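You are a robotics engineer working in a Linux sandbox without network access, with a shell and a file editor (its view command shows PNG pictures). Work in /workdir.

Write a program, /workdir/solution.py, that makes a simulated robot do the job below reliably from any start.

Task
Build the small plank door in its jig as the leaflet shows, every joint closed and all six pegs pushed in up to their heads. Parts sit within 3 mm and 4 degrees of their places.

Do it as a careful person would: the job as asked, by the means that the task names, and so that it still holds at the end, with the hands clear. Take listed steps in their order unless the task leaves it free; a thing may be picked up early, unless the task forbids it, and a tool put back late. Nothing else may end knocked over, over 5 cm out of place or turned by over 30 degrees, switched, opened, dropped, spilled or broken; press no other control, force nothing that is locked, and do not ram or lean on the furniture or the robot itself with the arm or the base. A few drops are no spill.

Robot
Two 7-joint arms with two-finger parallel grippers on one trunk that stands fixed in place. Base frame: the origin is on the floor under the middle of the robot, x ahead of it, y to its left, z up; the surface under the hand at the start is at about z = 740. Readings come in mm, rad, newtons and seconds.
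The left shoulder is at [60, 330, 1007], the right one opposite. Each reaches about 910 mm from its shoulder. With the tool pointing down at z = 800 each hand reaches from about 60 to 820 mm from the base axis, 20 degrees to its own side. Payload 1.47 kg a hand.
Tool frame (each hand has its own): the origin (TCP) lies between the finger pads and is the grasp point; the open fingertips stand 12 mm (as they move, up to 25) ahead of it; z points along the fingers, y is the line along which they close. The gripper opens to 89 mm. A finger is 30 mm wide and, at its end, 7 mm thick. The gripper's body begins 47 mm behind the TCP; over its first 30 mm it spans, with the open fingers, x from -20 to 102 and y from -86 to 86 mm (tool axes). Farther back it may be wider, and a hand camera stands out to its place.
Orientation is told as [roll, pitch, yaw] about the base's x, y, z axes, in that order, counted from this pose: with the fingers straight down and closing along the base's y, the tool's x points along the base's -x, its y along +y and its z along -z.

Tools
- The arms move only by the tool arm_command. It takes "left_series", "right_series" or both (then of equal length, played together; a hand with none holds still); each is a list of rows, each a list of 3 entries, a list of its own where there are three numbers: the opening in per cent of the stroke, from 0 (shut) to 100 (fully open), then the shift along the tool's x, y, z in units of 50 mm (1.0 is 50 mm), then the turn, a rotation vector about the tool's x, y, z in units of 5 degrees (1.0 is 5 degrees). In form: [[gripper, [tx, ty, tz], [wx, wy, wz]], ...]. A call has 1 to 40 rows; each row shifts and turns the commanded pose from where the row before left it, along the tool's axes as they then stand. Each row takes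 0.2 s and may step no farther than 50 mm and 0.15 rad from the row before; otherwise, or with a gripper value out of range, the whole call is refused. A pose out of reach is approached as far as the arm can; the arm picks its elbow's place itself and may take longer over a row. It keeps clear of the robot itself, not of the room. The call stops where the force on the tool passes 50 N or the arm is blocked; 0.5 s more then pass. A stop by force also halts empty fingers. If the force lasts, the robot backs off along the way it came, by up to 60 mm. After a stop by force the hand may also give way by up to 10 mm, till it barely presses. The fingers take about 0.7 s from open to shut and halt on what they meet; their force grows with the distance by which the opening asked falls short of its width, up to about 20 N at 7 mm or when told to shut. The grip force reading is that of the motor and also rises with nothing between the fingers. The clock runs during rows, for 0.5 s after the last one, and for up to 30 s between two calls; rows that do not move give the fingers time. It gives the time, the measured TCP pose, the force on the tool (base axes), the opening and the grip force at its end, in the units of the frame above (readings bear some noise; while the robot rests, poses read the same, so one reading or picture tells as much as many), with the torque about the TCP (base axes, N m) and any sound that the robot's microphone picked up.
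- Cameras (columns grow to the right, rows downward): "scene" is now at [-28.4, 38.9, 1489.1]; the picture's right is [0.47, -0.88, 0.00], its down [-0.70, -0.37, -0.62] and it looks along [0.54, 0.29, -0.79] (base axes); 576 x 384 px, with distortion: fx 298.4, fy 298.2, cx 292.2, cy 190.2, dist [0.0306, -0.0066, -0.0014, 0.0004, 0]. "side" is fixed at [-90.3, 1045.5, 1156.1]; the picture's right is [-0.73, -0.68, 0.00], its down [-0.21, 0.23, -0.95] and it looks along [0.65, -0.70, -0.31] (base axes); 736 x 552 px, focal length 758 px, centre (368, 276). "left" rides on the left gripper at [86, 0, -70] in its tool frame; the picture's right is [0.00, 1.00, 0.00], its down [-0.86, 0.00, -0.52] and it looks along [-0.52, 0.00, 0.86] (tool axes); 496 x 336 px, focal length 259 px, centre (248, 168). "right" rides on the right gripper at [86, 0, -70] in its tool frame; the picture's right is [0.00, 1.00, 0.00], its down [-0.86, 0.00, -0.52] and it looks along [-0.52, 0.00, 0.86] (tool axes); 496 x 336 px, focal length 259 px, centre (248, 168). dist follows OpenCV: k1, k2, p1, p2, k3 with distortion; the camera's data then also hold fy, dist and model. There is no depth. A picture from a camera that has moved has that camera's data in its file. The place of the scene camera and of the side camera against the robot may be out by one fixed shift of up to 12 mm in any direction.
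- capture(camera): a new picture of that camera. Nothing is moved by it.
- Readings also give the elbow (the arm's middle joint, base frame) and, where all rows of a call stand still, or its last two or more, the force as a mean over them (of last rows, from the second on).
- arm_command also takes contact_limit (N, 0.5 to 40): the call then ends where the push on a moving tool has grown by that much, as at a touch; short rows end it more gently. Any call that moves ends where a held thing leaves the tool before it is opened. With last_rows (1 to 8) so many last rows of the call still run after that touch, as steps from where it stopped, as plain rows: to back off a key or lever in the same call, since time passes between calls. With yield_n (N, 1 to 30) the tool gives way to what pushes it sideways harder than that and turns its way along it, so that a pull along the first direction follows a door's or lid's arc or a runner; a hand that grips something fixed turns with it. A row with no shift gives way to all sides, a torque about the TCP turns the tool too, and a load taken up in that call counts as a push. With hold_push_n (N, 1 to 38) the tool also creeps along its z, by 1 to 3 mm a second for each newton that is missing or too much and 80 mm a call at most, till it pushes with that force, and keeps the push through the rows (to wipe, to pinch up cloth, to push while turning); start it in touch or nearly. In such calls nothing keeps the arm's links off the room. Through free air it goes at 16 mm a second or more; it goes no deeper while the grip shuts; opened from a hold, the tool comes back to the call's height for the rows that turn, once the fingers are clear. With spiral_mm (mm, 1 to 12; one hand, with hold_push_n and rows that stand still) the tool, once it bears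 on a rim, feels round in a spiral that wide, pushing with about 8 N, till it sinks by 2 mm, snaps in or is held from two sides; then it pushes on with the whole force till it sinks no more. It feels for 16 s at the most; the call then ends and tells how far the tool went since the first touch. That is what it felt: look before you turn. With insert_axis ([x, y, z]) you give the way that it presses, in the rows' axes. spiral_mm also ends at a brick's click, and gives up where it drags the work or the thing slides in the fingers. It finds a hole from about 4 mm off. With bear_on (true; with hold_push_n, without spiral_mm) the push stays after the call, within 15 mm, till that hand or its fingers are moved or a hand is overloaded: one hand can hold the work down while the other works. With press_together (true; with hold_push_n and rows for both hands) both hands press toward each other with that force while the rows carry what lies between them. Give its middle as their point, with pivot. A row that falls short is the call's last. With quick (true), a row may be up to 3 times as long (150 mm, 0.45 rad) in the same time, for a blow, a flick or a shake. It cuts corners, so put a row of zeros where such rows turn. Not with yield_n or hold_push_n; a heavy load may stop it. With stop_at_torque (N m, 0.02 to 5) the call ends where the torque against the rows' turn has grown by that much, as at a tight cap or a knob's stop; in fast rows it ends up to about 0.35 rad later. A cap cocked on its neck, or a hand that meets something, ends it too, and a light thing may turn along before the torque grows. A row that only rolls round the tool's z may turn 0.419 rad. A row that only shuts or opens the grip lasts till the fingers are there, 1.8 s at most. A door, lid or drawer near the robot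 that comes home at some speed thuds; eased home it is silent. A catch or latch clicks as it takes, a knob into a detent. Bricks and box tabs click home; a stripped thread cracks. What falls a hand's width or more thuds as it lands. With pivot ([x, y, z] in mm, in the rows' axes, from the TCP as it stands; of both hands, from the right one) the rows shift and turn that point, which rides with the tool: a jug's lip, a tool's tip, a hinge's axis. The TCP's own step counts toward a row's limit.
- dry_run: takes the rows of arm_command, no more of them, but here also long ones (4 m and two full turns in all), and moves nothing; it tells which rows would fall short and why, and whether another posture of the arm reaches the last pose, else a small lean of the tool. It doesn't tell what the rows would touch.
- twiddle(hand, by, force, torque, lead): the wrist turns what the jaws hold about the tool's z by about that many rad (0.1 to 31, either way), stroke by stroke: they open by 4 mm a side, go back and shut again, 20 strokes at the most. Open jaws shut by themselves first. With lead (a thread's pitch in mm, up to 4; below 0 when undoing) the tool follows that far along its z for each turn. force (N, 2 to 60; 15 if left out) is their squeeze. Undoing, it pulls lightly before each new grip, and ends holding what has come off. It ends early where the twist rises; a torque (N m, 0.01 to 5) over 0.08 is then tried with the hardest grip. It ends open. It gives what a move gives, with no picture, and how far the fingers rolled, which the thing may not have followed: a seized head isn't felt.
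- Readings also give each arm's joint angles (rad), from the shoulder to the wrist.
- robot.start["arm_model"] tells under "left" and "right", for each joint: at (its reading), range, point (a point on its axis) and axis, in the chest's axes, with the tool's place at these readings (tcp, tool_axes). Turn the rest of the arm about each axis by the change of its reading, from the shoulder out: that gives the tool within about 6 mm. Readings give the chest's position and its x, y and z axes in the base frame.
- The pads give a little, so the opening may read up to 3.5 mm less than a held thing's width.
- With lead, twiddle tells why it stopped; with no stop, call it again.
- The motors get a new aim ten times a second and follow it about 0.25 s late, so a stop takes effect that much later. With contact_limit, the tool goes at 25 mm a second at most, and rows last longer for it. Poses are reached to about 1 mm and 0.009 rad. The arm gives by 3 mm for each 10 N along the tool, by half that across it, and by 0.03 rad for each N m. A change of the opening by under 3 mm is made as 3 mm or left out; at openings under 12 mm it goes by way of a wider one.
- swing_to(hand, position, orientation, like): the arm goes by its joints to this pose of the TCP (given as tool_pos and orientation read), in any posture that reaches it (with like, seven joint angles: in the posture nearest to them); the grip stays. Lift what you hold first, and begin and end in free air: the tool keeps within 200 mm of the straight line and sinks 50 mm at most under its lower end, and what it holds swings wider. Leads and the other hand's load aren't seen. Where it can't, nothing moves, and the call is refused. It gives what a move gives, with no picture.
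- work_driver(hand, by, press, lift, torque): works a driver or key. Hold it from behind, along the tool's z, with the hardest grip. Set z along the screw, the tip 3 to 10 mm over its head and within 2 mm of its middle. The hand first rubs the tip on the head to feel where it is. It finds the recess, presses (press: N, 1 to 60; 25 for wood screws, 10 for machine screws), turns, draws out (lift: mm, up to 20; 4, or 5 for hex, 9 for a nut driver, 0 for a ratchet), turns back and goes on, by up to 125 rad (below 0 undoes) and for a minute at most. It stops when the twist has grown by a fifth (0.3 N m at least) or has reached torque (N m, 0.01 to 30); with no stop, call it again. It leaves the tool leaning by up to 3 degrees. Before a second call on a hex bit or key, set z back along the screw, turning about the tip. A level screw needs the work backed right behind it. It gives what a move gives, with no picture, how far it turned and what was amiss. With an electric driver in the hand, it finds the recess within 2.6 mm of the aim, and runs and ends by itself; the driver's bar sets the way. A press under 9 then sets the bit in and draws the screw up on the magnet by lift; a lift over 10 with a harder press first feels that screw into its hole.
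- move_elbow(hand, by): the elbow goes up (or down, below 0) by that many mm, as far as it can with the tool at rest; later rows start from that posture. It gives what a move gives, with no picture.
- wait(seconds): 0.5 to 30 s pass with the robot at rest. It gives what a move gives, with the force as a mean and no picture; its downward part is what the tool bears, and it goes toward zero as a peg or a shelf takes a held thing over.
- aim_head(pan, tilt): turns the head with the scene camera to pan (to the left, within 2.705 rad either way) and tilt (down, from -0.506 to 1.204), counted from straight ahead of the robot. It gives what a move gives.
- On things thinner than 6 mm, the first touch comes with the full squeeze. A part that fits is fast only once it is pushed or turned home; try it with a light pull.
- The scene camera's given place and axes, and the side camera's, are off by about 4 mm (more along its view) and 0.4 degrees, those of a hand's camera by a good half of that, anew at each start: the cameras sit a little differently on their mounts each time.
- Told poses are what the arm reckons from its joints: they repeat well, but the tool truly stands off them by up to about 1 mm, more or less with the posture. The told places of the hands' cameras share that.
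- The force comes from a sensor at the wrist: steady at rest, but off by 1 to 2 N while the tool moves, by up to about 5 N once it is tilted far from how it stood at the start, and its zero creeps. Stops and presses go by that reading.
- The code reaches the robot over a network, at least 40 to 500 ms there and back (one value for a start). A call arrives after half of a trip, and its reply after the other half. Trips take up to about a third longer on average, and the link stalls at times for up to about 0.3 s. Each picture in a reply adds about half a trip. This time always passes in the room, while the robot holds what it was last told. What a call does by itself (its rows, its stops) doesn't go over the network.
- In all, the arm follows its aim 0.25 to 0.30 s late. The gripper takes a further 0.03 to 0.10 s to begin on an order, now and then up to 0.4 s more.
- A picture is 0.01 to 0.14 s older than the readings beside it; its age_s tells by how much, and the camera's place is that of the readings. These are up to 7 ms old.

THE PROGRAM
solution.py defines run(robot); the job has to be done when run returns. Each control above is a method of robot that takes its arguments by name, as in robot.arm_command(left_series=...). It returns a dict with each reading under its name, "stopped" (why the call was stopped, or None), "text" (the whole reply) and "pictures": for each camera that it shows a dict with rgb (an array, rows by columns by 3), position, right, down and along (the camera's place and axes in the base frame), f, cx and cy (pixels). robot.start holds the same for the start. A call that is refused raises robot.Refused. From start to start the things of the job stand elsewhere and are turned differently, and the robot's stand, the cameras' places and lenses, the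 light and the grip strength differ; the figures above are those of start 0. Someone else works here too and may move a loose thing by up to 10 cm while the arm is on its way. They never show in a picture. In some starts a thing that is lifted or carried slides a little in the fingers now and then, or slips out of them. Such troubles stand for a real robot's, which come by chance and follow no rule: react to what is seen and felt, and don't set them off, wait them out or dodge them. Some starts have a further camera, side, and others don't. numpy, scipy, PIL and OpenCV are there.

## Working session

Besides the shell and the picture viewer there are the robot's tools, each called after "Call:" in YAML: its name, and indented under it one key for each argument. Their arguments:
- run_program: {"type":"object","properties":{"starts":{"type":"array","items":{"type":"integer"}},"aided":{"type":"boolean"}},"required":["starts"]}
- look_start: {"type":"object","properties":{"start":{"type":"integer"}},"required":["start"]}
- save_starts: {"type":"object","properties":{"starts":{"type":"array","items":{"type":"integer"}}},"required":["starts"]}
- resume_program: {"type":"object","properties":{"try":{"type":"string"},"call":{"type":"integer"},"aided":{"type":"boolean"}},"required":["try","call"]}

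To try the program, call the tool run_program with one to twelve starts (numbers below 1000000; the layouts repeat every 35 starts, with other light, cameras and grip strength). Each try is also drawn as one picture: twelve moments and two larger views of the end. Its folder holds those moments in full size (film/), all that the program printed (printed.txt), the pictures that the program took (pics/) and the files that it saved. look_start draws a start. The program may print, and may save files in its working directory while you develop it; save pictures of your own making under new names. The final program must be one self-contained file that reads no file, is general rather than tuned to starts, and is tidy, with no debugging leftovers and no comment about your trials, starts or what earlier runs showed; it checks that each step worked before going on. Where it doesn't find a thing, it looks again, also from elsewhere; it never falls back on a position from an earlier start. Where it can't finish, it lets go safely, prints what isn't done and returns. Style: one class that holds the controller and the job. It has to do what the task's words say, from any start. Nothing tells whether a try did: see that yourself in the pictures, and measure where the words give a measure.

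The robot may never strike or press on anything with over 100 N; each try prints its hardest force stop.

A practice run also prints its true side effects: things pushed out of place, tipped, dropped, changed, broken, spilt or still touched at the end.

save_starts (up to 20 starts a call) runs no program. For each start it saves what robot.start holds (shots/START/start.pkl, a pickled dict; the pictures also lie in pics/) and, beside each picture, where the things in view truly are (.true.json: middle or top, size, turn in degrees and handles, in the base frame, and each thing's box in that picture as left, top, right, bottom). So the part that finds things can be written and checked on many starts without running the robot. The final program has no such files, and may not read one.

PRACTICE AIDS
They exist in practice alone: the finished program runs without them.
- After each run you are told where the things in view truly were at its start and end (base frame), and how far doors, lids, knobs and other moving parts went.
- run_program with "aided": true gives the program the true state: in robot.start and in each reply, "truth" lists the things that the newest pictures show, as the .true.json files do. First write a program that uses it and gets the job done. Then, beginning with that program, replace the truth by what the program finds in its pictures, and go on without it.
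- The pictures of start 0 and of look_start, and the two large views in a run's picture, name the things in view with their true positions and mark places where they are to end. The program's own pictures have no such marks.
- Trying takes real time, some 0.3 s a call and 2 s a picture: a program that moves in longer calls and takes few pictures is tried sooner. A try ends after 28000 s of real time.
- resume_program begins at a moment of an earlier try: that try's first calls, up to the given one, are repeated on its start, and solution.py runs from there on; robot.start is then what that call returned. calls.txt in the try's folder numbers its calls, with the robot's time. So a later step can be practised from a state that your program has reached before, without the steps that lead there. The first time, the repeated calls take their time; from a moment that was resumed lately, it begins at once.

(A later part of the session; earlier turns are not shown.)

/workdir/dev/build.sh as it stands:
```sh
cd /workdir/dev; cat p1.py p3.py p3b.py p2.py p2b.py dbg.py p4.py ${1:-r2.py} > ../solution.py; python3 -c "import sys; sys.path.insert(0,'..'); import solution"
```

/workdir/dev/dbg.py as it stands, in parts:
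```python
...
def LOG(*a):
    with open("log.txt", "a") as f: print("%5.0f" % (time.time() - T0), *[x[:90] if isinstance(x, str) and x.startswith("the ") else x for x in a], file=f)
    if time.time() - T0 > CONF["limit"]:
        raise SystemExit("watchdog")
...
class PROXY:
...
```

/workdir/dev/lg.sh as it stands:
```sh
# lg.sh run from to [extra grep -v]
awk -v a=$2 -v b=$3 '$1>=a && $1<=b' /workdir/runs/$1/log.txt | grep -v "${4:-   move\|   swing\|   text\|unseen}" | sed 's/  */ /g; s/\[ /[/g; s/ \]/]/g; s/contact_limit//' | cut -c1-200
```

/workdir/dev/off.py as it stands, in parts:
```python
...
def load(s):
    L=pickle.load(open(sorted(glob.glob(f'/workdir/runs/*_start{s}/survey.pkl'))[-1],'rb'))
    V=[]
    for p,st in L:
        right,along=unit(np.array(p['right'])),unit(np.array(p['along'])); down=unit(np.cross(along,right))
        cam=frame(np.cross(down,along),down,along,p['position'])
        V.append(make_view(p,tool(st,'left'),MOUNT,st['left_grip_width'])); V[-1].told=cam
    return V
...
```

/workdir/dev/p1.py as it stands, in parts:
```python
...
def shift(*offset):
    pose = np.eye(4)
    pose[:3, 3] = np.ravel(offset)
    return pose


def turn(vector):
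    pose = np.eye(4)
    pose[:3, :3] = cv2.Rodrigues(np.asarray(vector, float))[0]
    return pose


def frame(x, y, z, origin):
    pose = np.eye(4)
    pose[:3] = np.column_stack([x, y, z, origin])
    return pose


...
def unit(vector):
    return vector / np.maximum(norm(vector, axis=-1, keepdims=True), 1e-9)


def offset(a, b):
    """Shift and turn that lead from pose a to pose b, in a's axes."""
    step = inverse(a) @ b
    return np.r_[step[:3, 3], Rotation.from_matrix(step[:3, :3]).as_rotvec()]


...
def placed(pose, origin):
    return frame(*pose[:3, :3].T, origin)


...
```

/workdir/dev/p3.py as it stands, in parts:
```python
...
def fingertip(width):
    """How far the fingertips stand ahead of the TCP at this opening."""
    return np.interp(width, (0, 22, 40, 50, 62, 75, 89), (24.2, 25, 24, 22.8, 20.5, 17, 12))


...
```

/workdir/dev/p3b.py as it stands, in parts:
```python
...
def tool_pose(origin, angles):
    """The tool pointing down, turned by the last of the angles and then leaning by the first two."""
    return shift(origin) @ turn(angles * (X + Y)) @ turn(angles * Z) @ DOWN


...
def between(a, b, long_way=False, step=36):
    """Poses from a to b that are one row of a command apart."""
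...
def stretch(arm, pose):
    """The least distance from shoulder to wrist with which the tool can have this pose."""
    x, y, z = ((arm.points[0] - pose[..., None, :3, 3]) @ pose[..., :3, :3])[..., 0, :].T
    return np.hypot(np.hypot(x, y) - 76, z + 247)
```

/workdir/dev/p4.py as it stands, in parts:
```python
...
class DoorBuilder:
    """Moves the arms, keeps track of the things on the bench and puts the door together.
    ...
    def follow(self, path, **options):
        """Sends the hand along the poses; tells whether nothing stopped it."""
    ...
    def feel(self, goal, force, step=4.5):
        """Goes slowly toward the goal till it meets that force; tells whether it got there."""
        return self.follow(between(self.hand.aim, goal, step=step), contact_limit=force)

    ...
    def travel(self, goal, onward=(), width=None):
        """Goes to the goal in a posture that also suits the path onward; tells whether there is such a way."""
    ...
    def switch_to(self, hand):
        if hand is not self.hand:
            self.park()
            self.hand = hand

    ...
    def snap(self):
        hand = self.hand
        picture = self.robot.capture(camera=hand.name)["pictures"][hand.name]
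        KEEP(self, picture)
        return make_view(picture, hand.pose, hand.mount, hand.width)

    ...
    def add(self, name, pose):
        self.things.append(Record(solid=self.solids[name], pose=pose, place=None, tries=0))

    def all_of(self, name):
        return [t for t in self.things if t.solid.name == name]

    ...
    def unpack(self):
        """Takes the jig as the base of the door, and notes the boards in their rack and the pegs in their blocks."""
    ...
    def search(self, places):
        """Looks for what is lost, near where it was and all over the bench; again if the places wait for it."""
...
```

View /workdir/view/a.png

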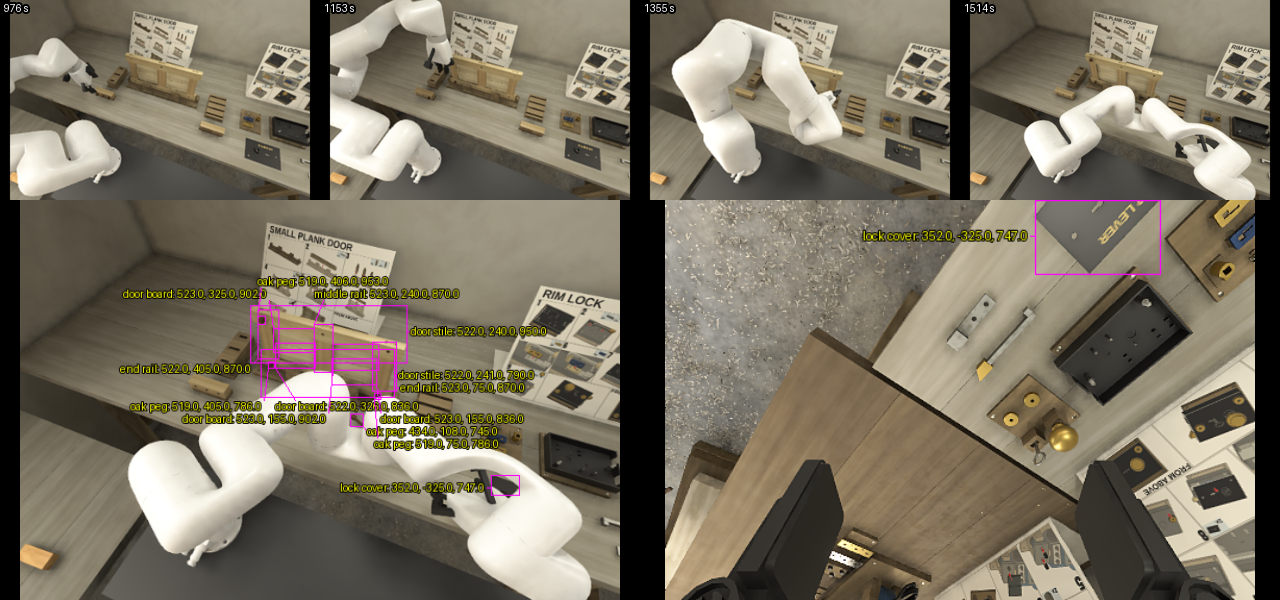

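```bash
cd /workdir; cat > dev/sm.py <<'E'
import sys,re,glob
for d in sys.argv[1:]:
  for f in sorted(glob.glob(f'/workdir/runs/{d}/log.txt'),key=lambda f:int(re.search(r'start(\d+)',f)[1])):
    out=[]; v=0; last=None
    for l in open(f):
        w=l.replace('[',' ').replace(']',' ').split()
        if len(w)<2: continue
        k=w[1]; s=None
        if k=='view': v=w[2]
        elif k=='PLAN': s='|'+(w[2][0].upper() if w[2]!='none' else 'none')
        elif k=='probe': s='+' if 'True' in l else '-'
        elif k=='inspect': s='(%.1f,%.1f)'%(float(w[-2]),float(w[-1])) if float(w[-2])>2.5 or float(w[-1])>1.5 else '.'
        elif k=='pressed': s='p%.1f'%float(w[2])
        elif k=='SETBACK': s=' <%s v%s %s> '%(w[0],v,' '.join(w[3:])[:34]) if w[2:]!=last else '<>'; last=w[2:]
        elif k=='REFUSED': s='r'
        elif k=='DRY': s='d'
        elif k=='SHORT': s='!short%s '%w[0]
        elif k=='PUSH': s='|push'
        elif k=='groove' and w[2]=='flipped': s='g'
        elif k=='missing' and w[2]!='mount': s='missing '
        elif k=='cpu': s=' END %ss cpu %.0f calls %s'%(w[0],float(w[2]),w[4])
        elif 'Error' in w[0] or 'Exit' in w[0]: s=' '+l.strip()
        if s: out.append(s)
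    print(re.search(r'start(\d+)',f)[1]+':',re.sub(r'(\|none)+','|none',''.join(out))[:900])
E
python3 dev/sm.py 015_start6 015_start12 015_start16 015_start26; sh dev/lg.sh 015_start6 840 851 "unseen" | tail -6;  sh dev/lg.sh 015_start12 480 530 "unseen\|view" | cut -c1-150 | head -12; sh dev/lg.sh 015_start26 996 1010 "unseen\|view" | cut -c1-150
```

```text
6: |S+.|E <379 v35 end rail isn't in the fingers as i> |E--+.|M---------+-+- <533 v65 middle rail doesn't enter its plac> |M+.|E <628 v79 end rail isn't in the fingers as i> |E<>(1.7,1.7)p-5.7.|E+.|B++.|B++.|B <850 v120 fingers met something beside the b> |B++.|(|(|B+|B++.|S----+.|P-+.|P-+.|P+.|P++(0.3,11.1)p-13.1.|P+(0.5,9.8)p-14.1.|P+(0.6,11.6)p-14.4.(2.1,2.0)p0.6....(0.3,2.0)p-13.2..(0.3,1.7)p-14.6. END 1939s cpu 165 calls 859
12: |S+.|E-+.|Mrr+.|E <501 v53 end rail slipped out> |E+.|B++(1.8,4.0)p0.4(2.4,3.4)|B++.|B++.|B++.|S+.|P+.|P+.|P+.|P+.|P+.|P+........ END 1336s cpu 151 calls 618
16: |S+--++(1.1,1.7)p-0.3.|E+.|M+.|E-----+.|B++.|B <640 v84 board isn't where it was> |B++(2.3,3.7)p1.1.|B++.|B++.|S+.|P+.|P+.|P+(0.6,2.7)p-1.1.|P+(0.4,9.3)p-12.0.|P+.|P+........ END 1432s cpu 135 calls 660
26: |S+(2.9,5.4)p0.4.|E+.|M+.|E+.|B++.|B++.|B++(2.6,3.8)p0.6.|B++.|S+.|P+.|P+.|P <1010 v133 peg slipped out> |P+.|P+. <1172 v159 arm didn't get to its goal> <><><><><><><><><><><> END 1193s cpu 151 calls 544
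 847 move [692.11 -90.54 867.6] miss [0.76 0.19 -0.83 0.06 -0.02 -0.01] F [0.9 -0.3 -0.6] [0.04 0.08 -0.09] 69.5 
 847 view 120
 847 track board 38 [0.74] [691.76 -80.94 780.35] [-0.33 0.16 -0.05 -0.03 -0.08 0.02]
 848 move [692.11 -90.54 867.6] miss [0.69 -0.21 -0.52 -0.05 0.15 -0.01] F [0. -0.4 0.2] [0.06 -0.03 -0.04] 22.4 
 850 move [691.75 -90.37 807.55] miss [-6.91 6.56 12.89 -1.11 -0.34 -0.38] F [0.2 -0.1 0.2] [0.02 0. -0.06] 22.4 {'': 8} 
 850 SETBACK the fingers met something beside the board
 482 move [335.54 608.12 858.45] miss [0.53 -0.24 0.23 -0.04 -0.11 0.] F [0.2 0.9 -0.3] [-0.1 -0.02 -0.13] 88.8 
 482 track end rail 259 [0.81 0.76] [471.59 563.88 753.88] [0.08 0.11 -0.08 -0.15 -0.06 0.25]
 482 groove [0.13 1.16]
 483 PLAN end rail at [472. 564. 754.] -> [572. 405. 870.] cost 0.7 ease 1.00 w 40/54 pick [-70. -2. 81.] home [0. -20. 0.] short 0 grip [-17. -0. 63.
 486 move [523.68 526.96 1129.54] miss [0.14 0.02 0.46 -0. -0.01 0.03] F [0.2 0.7 -0.3] [-0.07 -0.01 -0.1] 88.8 
 488 swing [-2.1 1.1 1.94 2.15 0.23 1.42 -1.67] [-2.09 1.13 1.95 2.15 0.21 1.41 -1.64]
 490 move [470.94 626.47 830.93] miss [0.74 -0.68 -0.37 0.14 -0.08 0.09] F [1.8 0.3 -0.7] [-0.16 0.12 -0.25] 70.0 
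 490 track end rail 87 [0.79] [471.59 563.6 753.77] [0.11 -0.01 0.28 0.08 -0.02 0.01]
 491 move [470.94 626.47 830.93] miss [0.47 -0.63 0.05 0.15 -0.02 0.08] F [1.5 0.4 -0.6] [-0.15 0.09 -0.21] 54.0 
 493 move [471.02 626.19 770.81] miss [1.04 -0.51 -0.17 -0.02 0.01 0.16] F [1.7 0.3 -0.1] [-0.07 0.11 -0.24] 54.0 {'': 8} 
 494 track end rail 96 [0.76] [471.64 563.72 753.43] [0.34 -0.01 -0.13 -0.11 -0.1 -0.02]
 495 move [471.02 626.19 770.81] miss [0.8 -0.46 0.02 0.03 -0.05 0.17] F [1.6 0.7 -0.3] [-0.13 0.11 -0.25] 40.0 
 996 track peg 51 [0.63] [369.71 502.82 766.36] [-0.01 0.03 -0.02 0. -0. -0.]
 997 move [342.59 502.75 775.03] miss [0.2 1.26 -0.62 0.18 0.17 0.58] F [0.2 2.9 -0.5] [-0.04 0.07 0.05] 12.0 
 999 move [304.59 502.69 775.03] miss [0.59 2.6 -1.22 0.13 0.06 0.47] F [0.6 0.2 -0.4] [-0.03 0.09 -0.01] 12.0 {'': 25} 
 1002 move [304.59 502.69 850.03] miss [0.29 2.19 -1.12 0.13 0.06 0.41] F [0.5 0.3 -0.6] [-0.05 0.07 -0.01] 12.0 {'': 25} 
 1002 track peg 48 [0.67 0.63 0.66] [331.91 500.76 840.77] [-0.11 0. -0.29 0. 0.38 0.]
 1009 move [384.03 236.52 960.19] miss [-2.7 1.02 -1.1 0.07 0.03 0.61] F [0.1 0.5 -0.6] [-0.1 0.02 -0.01] 12.0 
 1010 SETBACK the peg slipped out
```

```bash
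cd /workdir; grep -B3 "pressed -1[2-4]\|home level -[0-9][0-9]\|home level -[6-9]" runs/015_start6/log.txt runs/015_start12/log.txt -h | sed 's/  */ /g; s/\[ /[/g; s/contact_limit//' | awk '/move/{m=$0; next} /pressed|home/{print substr(m,1,125), "|", $2,$3,$4}'; cd dev; cat > r3.py <<'E'


def run(robot):
    try:
        B=DoorBuilder(PROXY(robot)); s=os.getcwd().split('start')[-1]
        B.switch_to(B.hands[0])
        for k,p in pickle.load(open('/workdir/runs/015_start%s/things.pkl'%s,'rb')): B.add(k,p)
        B.unpack(); h=B.hand
        def dry(path):
            poses=[h.aim,*path]; steps=[offset(a,b) for a,b in zip(poses,poses[1:])]; t=time.time()
            r=robot.dry_run(left_series=[[100,list(s[:3]/50),list(np.degrees(s[3:])/5)] for s in steps])
            LOG("DRY %.2f"%(time.time()-t),len(path),{k:v for k,v in r.items()})
        if s=='20':
            B.travel(tool_pose((600,330,1050),Z*1.57))
            for x in range(690,740,5):
                p=tool_pose((x,330,1020),Z*1.57); 
                if x in (690,730): dry(between(h.aim,p))
                B.follow(between(h.aim,p)); LOG('stretch',stretch(h.arm,p),stretch(h.arm,h.pose),h.angles)
            B.follow(between(h.aim,tool_pose((500,330,1020),Z*1.57)))
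            dry(between(h.aim,tool_pose((100,-200,900),Z*1.57)))
            dry(between(h.aim,tool_pose((500,-100,900),Z*1.0)))
            for a in (0.6,0.55,0.5,0.45,0.4):
                p=tool_pose((692,-90,900),np.array([-a,0,1.57])); B.follow(between(h.aim,p)); LOG('stretch',stretch(h.arm,p),stretch(h.arm,h.pose),h.angles)
            return
        rail=B.all_of('middle rail' if s=='14' else 'end rail'); rail=max(rail,key=lambda t:t.pose[1,3]); c=rail.pose[:3,3]
        y=unit(rail.pose[:3,2]*(X+Y)); y=y*np.sign(y[1]); out=np.cross(y,Z); z=unit(out*0.65-Z)
        pose=frame(np.cross(y,z),y,z,c+11*Z)@shift(-15,0,-fingertip(50))
        LOG(B.travel(shift(0,0,40)@pose,[pose],50)); B.snap()
        B.feel(shift(0,0,5)@pose,5); B.feel(shift(0,0,-5)@pose,5,1); B.snap()
        for d,w in (((-40,50,0),0),((-60,0,0),0),((-40,0,0),-0.5)):
            goal=placed(turn(Z*w)@h.aim,h.aim[:3,3]+d)
            if s=='14': B.feel(goal,15)
            else: B.follow(between(h.aim,goal,step=4),hold_push_n=5)
            B.snap()
        B.follow(between(h.aim,shift(0,0,60)@h.aim))
    except BaseException:
        open("log.txt", "a").write(traceback.format_exc())
E
echo '{"limit": 200, "text": 1}' > conf.json; sh build.sh r3.py
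```

```text
 1460 move [632.6 74.68 957.13] miss [-0.14 0.28 1.05 0.22 0.02 0.09] F [-1.1 -0.7 0. ] [0.01 -0.04 0.01] 0.0 {'': np.float64 | pressed -13.102717570969759 
 1532 move [652.9 404.43 958.24] miss [-5.29 0.43 0.56 0.23 -0.26 0.17] F [-4.5 0.4 2.2] [0.05 0. -0.02] 11.8 {'': 7} stopped | home level -8.7
 1590 move [632.48 404.56 956.93] miss [-0.86 0.06 -0.89 -0.05 -0.09 0.2 ] F [-1.6 -0.3 0.4] [0.03 0.01 0.03] 0.0 {'': np.flo | pressed -14.121422370596374 
 1703 move [655.44 239.41 962.74] miss [-7.86 -0.18 -0.61 0.29 -0.54 0.15] F [-5.7 -0.2 -2.6] [0.1 0.16 -0.02] 11.8 {'': 7} s | home level -6.1
 1747 move [632.38 239.93 957.56] miss [-0.77 0.32 -1.2 -0.05 0.02 0.2 ] F [-3.2 -0.8 0.2] [0. -0.07 -0.02] 0.0 {'': np.float | pressed -14.419800932586364 
 1870 move [632.72 73.86 957.48] miss [0.71 -0.25 1.67 0.13 -0.09 0.01] F [-0.8 -0.2 0.2] [-0.01 -0.03 -0.03] 0.0 {'': np.flo | pressed -13.178045927237001 
 1909 move [632.92 405. 957.24] miss [1.34 -1.1 0.37 0.01 -0.21 0.34] F [-2.8 -0.3 1. ] [0.05 0. 0.06] 0.0 {'': np.float64(9. | pressed -14.573542153603373 
 991 move [551.98 403.99 968.92] miss [-3.09 0.07 0.8 -0.24 -0.46 0.28] F [-1.8 -0.1 1.8] [0.03 0.16 0.01] 12.0 {'': 7} stopp | home level -10.7
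 1172 move [555.75 74.5 961.21] miss [-1.05 0.21 -0.2 0.23 -0.11 -0.17] F [-1.4 -0.2 0. ] [-0.03 0.18 0.02] 11.6 {'': 7}  | home level -12.9
 1226 move [554.71 239.39 960.58] miss [-1.81 0.59 0.14 0. -0.27 0.08] F [-0.9 0.5 0.4] [0. 0.15 0.04] 11.6 {'': 7}  | home level -12.2
```

Call:
run_program:
  starts: [14,20,24]

```text
start 14: the program ran to its end; ended at 43 s after 15 calls; force stops 0; side effects: none; picture: runs/016_start14/film.png
truly, at the start (base frame, mm): door stile middle [519.0, 250.0, 760.0], turned -90.0 degrees; door stile middle [453.0, 202.0, 760.0], turned -91.0 degrees; end rail middle [598.0, 161.0, 751.0], turned 174.0 degrees; middle rail middle [790.0, 647.0, 751.0], turned 44.0 degrees; end rail middle [493.0, 630.0, 751.0], turned 133.0 degrees; door board middle [612.0, -80.0, 781.0], turned -90.0 degrees; door board middle [652.0, -80.0, 781.0], turned -90.0 degrees; door board middle [692.0, -80.0, 781.0], turned -90.0 degrees; door board middle [732.0, -80.0, 781.0], turned -90.0 degrees; oak peg middle [520.0, 579.0, 767.0], turned -90.0 degrees; oak peg middle [520.0, 541.0, 767.0], turned -90.0 degrees; oak peg middle [520.0, 503.0, 767.0], turned -90.0 degrees; oak peg middle [520.0, -41.0, 767.0], turned -90.0 degrees; oak peg middle [520.0, -79.0, 767.0], turned -90.0 degrees; oak peg middle [520.0, -117.0, 767.0], turned -90.0 degrees
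truly, at the end (base frame, mm): door stile middle [519.0, 250.0, 760.0], turned -90.0 degrees; door stile middle [453.0, 202.0, 760.0], turned -91.0 degrees; end rail middle [598.0, 161.0, 751.0], turned 174.0 degrees; middle rail middle [771.0, 730.0, 751.0], turned 40.0 degrees; end rail middle [493.0, 630.0, 751.0], turned 133.0 degrees; door board middle [612.0, -80.0, 781.0], turned -90.0 degrees; door board middle [652.0, -80.0, 781.0], turned -90.0 degrees; door board middle [692.0, -80.0, 781.0], turned -90.0 degrees; door board middle [732.0, -80.0, 781.0], turned -90.0 degrees; oak peg middle [520.0, 579.0, 767.0], turned -90.0 degrees; oak peg middle [520.0, 541.0, 767.0], turned -90.0 degrees; oak peg middle [520.0, 503.0, 767.0], turned -90.0 degrees; oak peg middle [520.0, -41.0, 767.0], turned -90.0 degrees; oak peg middle [520.0, -79.0, 767.0], turned -90.0 degrees; oak peg middle [520.0, -117.0, 767.0], turned -90.0 degrees; dead bolt middle [472.0, -548.0, 747.0], turned -90.0 degrees

start 20: the program ran to its end; ended at 48 s after 24 calls; force stops 0; side effects: none; picture: runs/016_start20/film.png
truly, at the start (base frame, mm): door stile middle [548.0, 255.0, 760.0], turned 83.0 degrees; door stile middle [447.0, 260.0, 760.0], turned -96.0 degrees; end rail middle [527.0, 650.0, 751.0], turned 44.0 degrees; middle rail middle [785.0, 497.0, 751.0], turned 177.0 degrees; end rail middle [539.0, 468.0, 788.0], turned 109.0 degrees; door board middle [612.0, -80.0, 781.0], turned -90.0 degrees; door board middle [652.0, -80.0, 781.0], turned -90.0 degrees; door board middle [692.0, -80.0, 781.0], turned -90.0 degrees; door board middle [732.0, -80.0, 781.0], turned -90.0 degrees; oak peg middle [520.0, 579.0, 767.0], turned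 -90.0 degrees; oak peg middle [520.0, 541.0, 767.0], turned -90.0 degrees; oak peg middle [520.0, 502.0, 767.0], turned -90.0 degrees; oak peg middle [520.0, -41.0, 767.0], turned -90.0 degrees; oak peg middle [520.0, -79.0, 767.0], turned -90.0 degrees; oak peg middle [520.0, -117.0, 767.0], turned -90.0 degrees; dead bolt middle [472.0, -548.0, 747.0], turned -90.0 degrees
truly, at the end (base frame, mm): door stile middle [548.0, 255.0, 760.0], turned 83.0 degrees; door stile middle [447.0, 260.0, 760.0], turned -96.0 degrees; end rail middle [527.0, 650.0, 751.0], turned 44.0 degrees; middle rail middle [785.0, 497.0, 751.0], turned 177.0 degrees; end rail middle [539.0, 468.0, 788.0], turned 109.0 degrees; door board middle [612.0, -80.0, 781.0], turned -90.0 degrees; door board middle [652.0, -80.0, 781.0], turned -90.0 degrees; door board middle [692.0, -80.0, 781.0], turned -90.0 degrees; door board middle [732.0, -80.0, 781.0], turned -90.0 degrees; oak peg middle [520.0, 579.0, 767.0], turned -90.0 degrees; oak peg middle [520.0, 541.0, 767.0], turned -90.0 degrees; oak peg middle [520.0, 502.0, 767.0], turned -90.0 degrees; oak peg middle [520.0, -41.0, 767.0], turned -90.0 degrees; oak peg middle [520.0, -79.0, 767.0], turned -90.0 degrees; oak peg middle [520.0, -117.0, 767.0], turned -90.0 degrees; blued lever middle [658.0, -249.0, 759.0], turned -90.0 degrees

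start 24: the program ran to its end; ended at 40 s after 15 calls; force stops 0; side effects: none; picture: runs/016_start24/film.png
truly, at the start (base frame, mm): door stile middle [540.0, 263.0, 760.0], turned -95.0 degrees; door stile middle [456.0, 306.0, 760.0], turned -87.0 degrees; end rail middle [770.0, 430.0, 776.0], turned -149.0 degrees; middle rail middle [766.0, 439.0, 754.0], turned 30.0 degrees; end rail middle [771.0, 713.0, 751.0], turned -149.0 degrees; door board middle [612.0, -30.0, 781.0], turned -90.0 degrees; door board middle [652.0, -30.0, 781.0], turned -90.0 degrees; door board middle [692.0, -30.0, 781.0], turned -90.0 degrees; door board middle [732.0, -30.0, 781.0], turned -90.0 degrees; oak peg middle [520.0, 629.0, 767.0], turned -90.0 degrees; oak peg middle [520.0, 591.0, 767.0], turned -90.0 degrees; oak peg middle [520.0, 553.0, 767.0], turned -90.0 degrees; oak peg middle [520.0, 9.0, 767.0], turned -90.0 degrees; oak peg middle [520.0, -29.0, 767.0], turned -90.0 degrees; oak peg middle [520.0, -67.0, 767.0], turned -90.0 degrees; brass lever middle [620.0, -200.0, 759.0], turned -90.0 degrees
truly, at the end (base frame, mm): door stile middle [540.0, 263.0, 760.0], turned -95.0 degrees; door stile middle [456.0, 306.0, 760.0], turned -87.0 degrees; end rail middle [770.0, 430.0, 776.0], turned -149.0 degrees; middle rail middle [766.0, 439.0, 754.0], turned 30.0 degrees; end rail middle [651.0, 764.0, 751.0], turned -168.0 degrees; door board middle [612.0, -30.0, 781.0], turned -90.0 degrees; door board middle [652.0, -30.0, 781.0], turned -90.0 degrees; door board middle [692.0, -30.0, 781.0], turned -90.0 degrees; door board middle [732.0, -30.0, 781.0], turned -90.0 degrees; oak peg middle [520.0, 629.0, 767.0],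 turned -90.0 degrees; oak peg middle [520.0, 591.0, 767.0], turned -90.0 degrees; oak peg middle [520.0, 553.0, 767.0], turned -90.0 degrees; oak peg middle [520.0, 9.0, 767.0], turned -90.0 degrees; oak peg middle [520.0, -29.0, 767.0], turned -90.0 degrees; oak peg middle [520.0, -67.0, 767.0], turned -90.0 degrees; dead bolt middle [472.0, -498.0, 747.0], turned -90.0 degrees
```

```bash
cd /workdir; for s in 14 24; do sh dev/lg.sh 016_start$s 0 999 "view" | tail -11 | cut -c1-170; echo; done; grep -v "  move" runs/016_start20/log.txt | cut -c1-520
```

```text
 10 move [280. -520. 1110.] miss [-0.14 0.66 -0.3 0.11 0.23 -0.06] F [0. 0.1 -0.1] [-0.02 0. 0.01] 88.8 
 11 move [456.9 379.44 1129.61] miss [0.1 0.34 -0.01 0. 0. 0.] F [0. 0. 0.1] [-0.01 0. 0.] 88.8 
 14 swing [-0.38 -0.31 -0.01 2.11 -0.28 0.82 -2.63] [-0.33 -0.31 -0.06 2.11 -0.3 0.82 -2.61]
 18 move [788.97 647.22 829.31] miss [-0.77 -0.16 0.49 0.11 0.09 0.17] F [1.3 0. -0.9] [0.08 0.12 0.09] 50.0 
 18 True
 21 move [788.97 647.22 794.31] miss [-0.52 0.26 0.09 0.08 0.15 0.12] F [1.2 0.2 -0.5] [0.03 0.11 0.06] 50.0 {'': 5} 
 24 move [788.97 647.22 784.31] miss [-0.63 0.4 -0.08 0.08 0.15 0.12] F [1.2 0.2 -0.8] [0.05 0.09 0.07] 50.0 {'': 5} 
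 28 move [748.97 697.22 784.31] miss [-1.29 -1.21 0.11 -0.04 0.15 0.12] F [1.2 0.1 -0.7] [0.05 0.1 0.07] 50.0 {'': 15} 
 32 move [688.97 697.22 784.31] miss [-1.19 -1.35 0.53 0.08 0.15 0.12] F [1.2 0.3 -0.8] [0.05 0.1 0.06] 50.0 {'': 15} 
 36 move [648.97 697.22 784.31] miss [-0.89 -0.09 0.8 -0.11 -0.08 -0.17] F [1. 0. 0.3] [0.03 0.16 0.05] 50.0 {'': 15} 
 38 move [648.97 697.22 844.31] miss [-1.34 0.07 0.38 0.02 -0.02 0.02] F [1.2 0. 0.2] [0.03 0.18 0.05] 50.0 

 17 move [771.16 712.56 828.2] miss [-0.77 0.25 -0.34 -0.13 -0.25 0.07] F [-0.1 0.2 0.2] [-0.04 0. -0.03] 50.0 
 17 True
 20 move [771.16 712.56 793.2] miss [0.07 -0.55 -0.16 -0.13 -0.25 0.07] F [0.1 0.3 0.] [-0.04 0. -0.01] 50.0 {'': 5} 
 22 text stopped in row 9 (left hand): the force on the tool changed by as much as was asked; the commanded pose now lies on the row's line, as far along as the tool got
 22 move [771.16 712.56 783.2] miss [3.48 0.04 5.13 0.01 -0.14 0.02] F [-0.1 0.6 0.8] [-0.07 0.01 -0.05] 50.0 {'': 5} stopped in row 9 (left hand): the force on the tool 
 27 move [731.3 762.6 789.4] miss [4.26 -0.94 -2.91 0.01 0.4 0.19] F [-1.4 -0.2 7.9] [-0.09 0.06 -0.01] 50.4 {'hold_push_n': 5} 
 33 move [671.3 762.6 789.4] miss [9.35 1.15 -6.91 -0.13 1.08 0.24] F [4.7 1.4 10.8] [-0.03 -0.12 -0.01] 50.8 {'hold_push_n': 5} 
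 36 text left hand out of reach, approached as far as the arm can: row 9 (row 9: joint 7 at its end (1 is at the shoulder); short by 4.0 mm and 0.052 rad)
 36 move [641.8 767.7 788.9] miss [8.37 4.17 -5.3 4.14 -0.54 6.22] F [5. -0.7 11.5] [0. -0.15 -0.02] 50.8 {'hold_push_n': 5} 
 38 text left hand out of reach, approached as far as the arm can: row 2 (row 2: joint 7 at its end (1 is at the shoulder); short by 24.0 mm and 0.0 rad)
 38 move [652.3 765.4 849.1] miss [-21.08 -1.98 -28.19 -0.06 -1.2 -0.09] F [0.2 0.2 0.1] [-0.04 0.02 -0.03] 50.0 

   24 DRY 0.18 3 {'stopped': None, 'text': 'every row is in reach', 'every row is in reach': '', 'pictures': {}}
   25 stretch 612.2721429761347 612.8957544480608 [-0.29  0.64  0.5   1.06 -0.29  1.51 -1.43]
   25 stretch 616.801829677888 616.4329931882871 [-0.28  0.65  0.5   1.03 -0.3   1.52 -1.43]
   26 stretch 621.3387297786394 620.9839584614448 [-0.27  0.68  0.49  0.98 -0.3   1.54 -1.43]
   27 stretch 625.8826864128988 625.7438303397316 [-0.25  0.71  0.48  0.93 -0.31  1.56 -1.44]
   28 stretch 630.4335469972098 630.3012221906891 [-0.23  0.75  0.48  0.87 -0.32  1.58 -1.44]
   29 stretch 634.9911630937164 634.7905516810442 [-0.21  0.78  0.47  0.81 -0.33  1.6  -1.44]
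   30 stretch 639.5553902785279 639.7506897231175 [-0.19  0.82  0.46  0.73 -0.34  1.64 -1.45]
   30 stretch 644.1260880146995 644.2190655146479 [-0.15  0.88  0.45  0.63 -0.34  1.68 -1.46]
   31 DRY 0.46 1 {'stopped': None, 'text': 'every row is in reach', 'every row is in reach': '', 'pictures': {}}
   32 stretch 648.7031195296664 648.3482254901577 [-0.11  0.95  0.43  0.49 -0.35  1.74 -1.48]
   32 stretch 653.2863516969647 648.9585860592077 [-0.1   0.99  0.43  0.41 -0.37  1.76 -1.49]
   35 DRY 0.86 19 {'stopped': None, 'text': "left hand would fall short: row 18, 19 (row 18: the arm would meet the robot's body; short by 31.0 mm and 0.0 rad; no clear posture reaches the last pose from here)", 'left hand would fall short': "row 18, 19 (row 18: the arm would meet the robot's body; short by 31.0 mm and 0.0 rad; no clear posture reaches the last pose from here)", 'pictures': {}}
   35 DRY 0.16 13 {'stopped': None, 'text': 'every row is in reach', 'every row is in reach': '', 'pictures': {}}
   37 stretch 622.9182699818947 622.8682234132439 [ 0.11  1.05  0.71  0.97 -0.07  0.96 -1.11]
   38 stretch 627.9130686045548 627.605071854138 [ 0.15  1.06  0.67  0.92 -0.1   1.01 -1.08]
   39 stretch 633.1767058301994 632.3281936061406 [ 0.19  1.07  0.64  0.85 -0.12  1.06 -1.06]
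   40 stretch 638.6952225034782 637.0123415275814 [ 0.24  1.09  0.61  0.78 -0.15  1.12 -1.03]
   41 stretch 644.4537901642525 643.1077359218935 [ 0.29  1.13  0.58  0.66 -0.18  1.2  -1.01]
```

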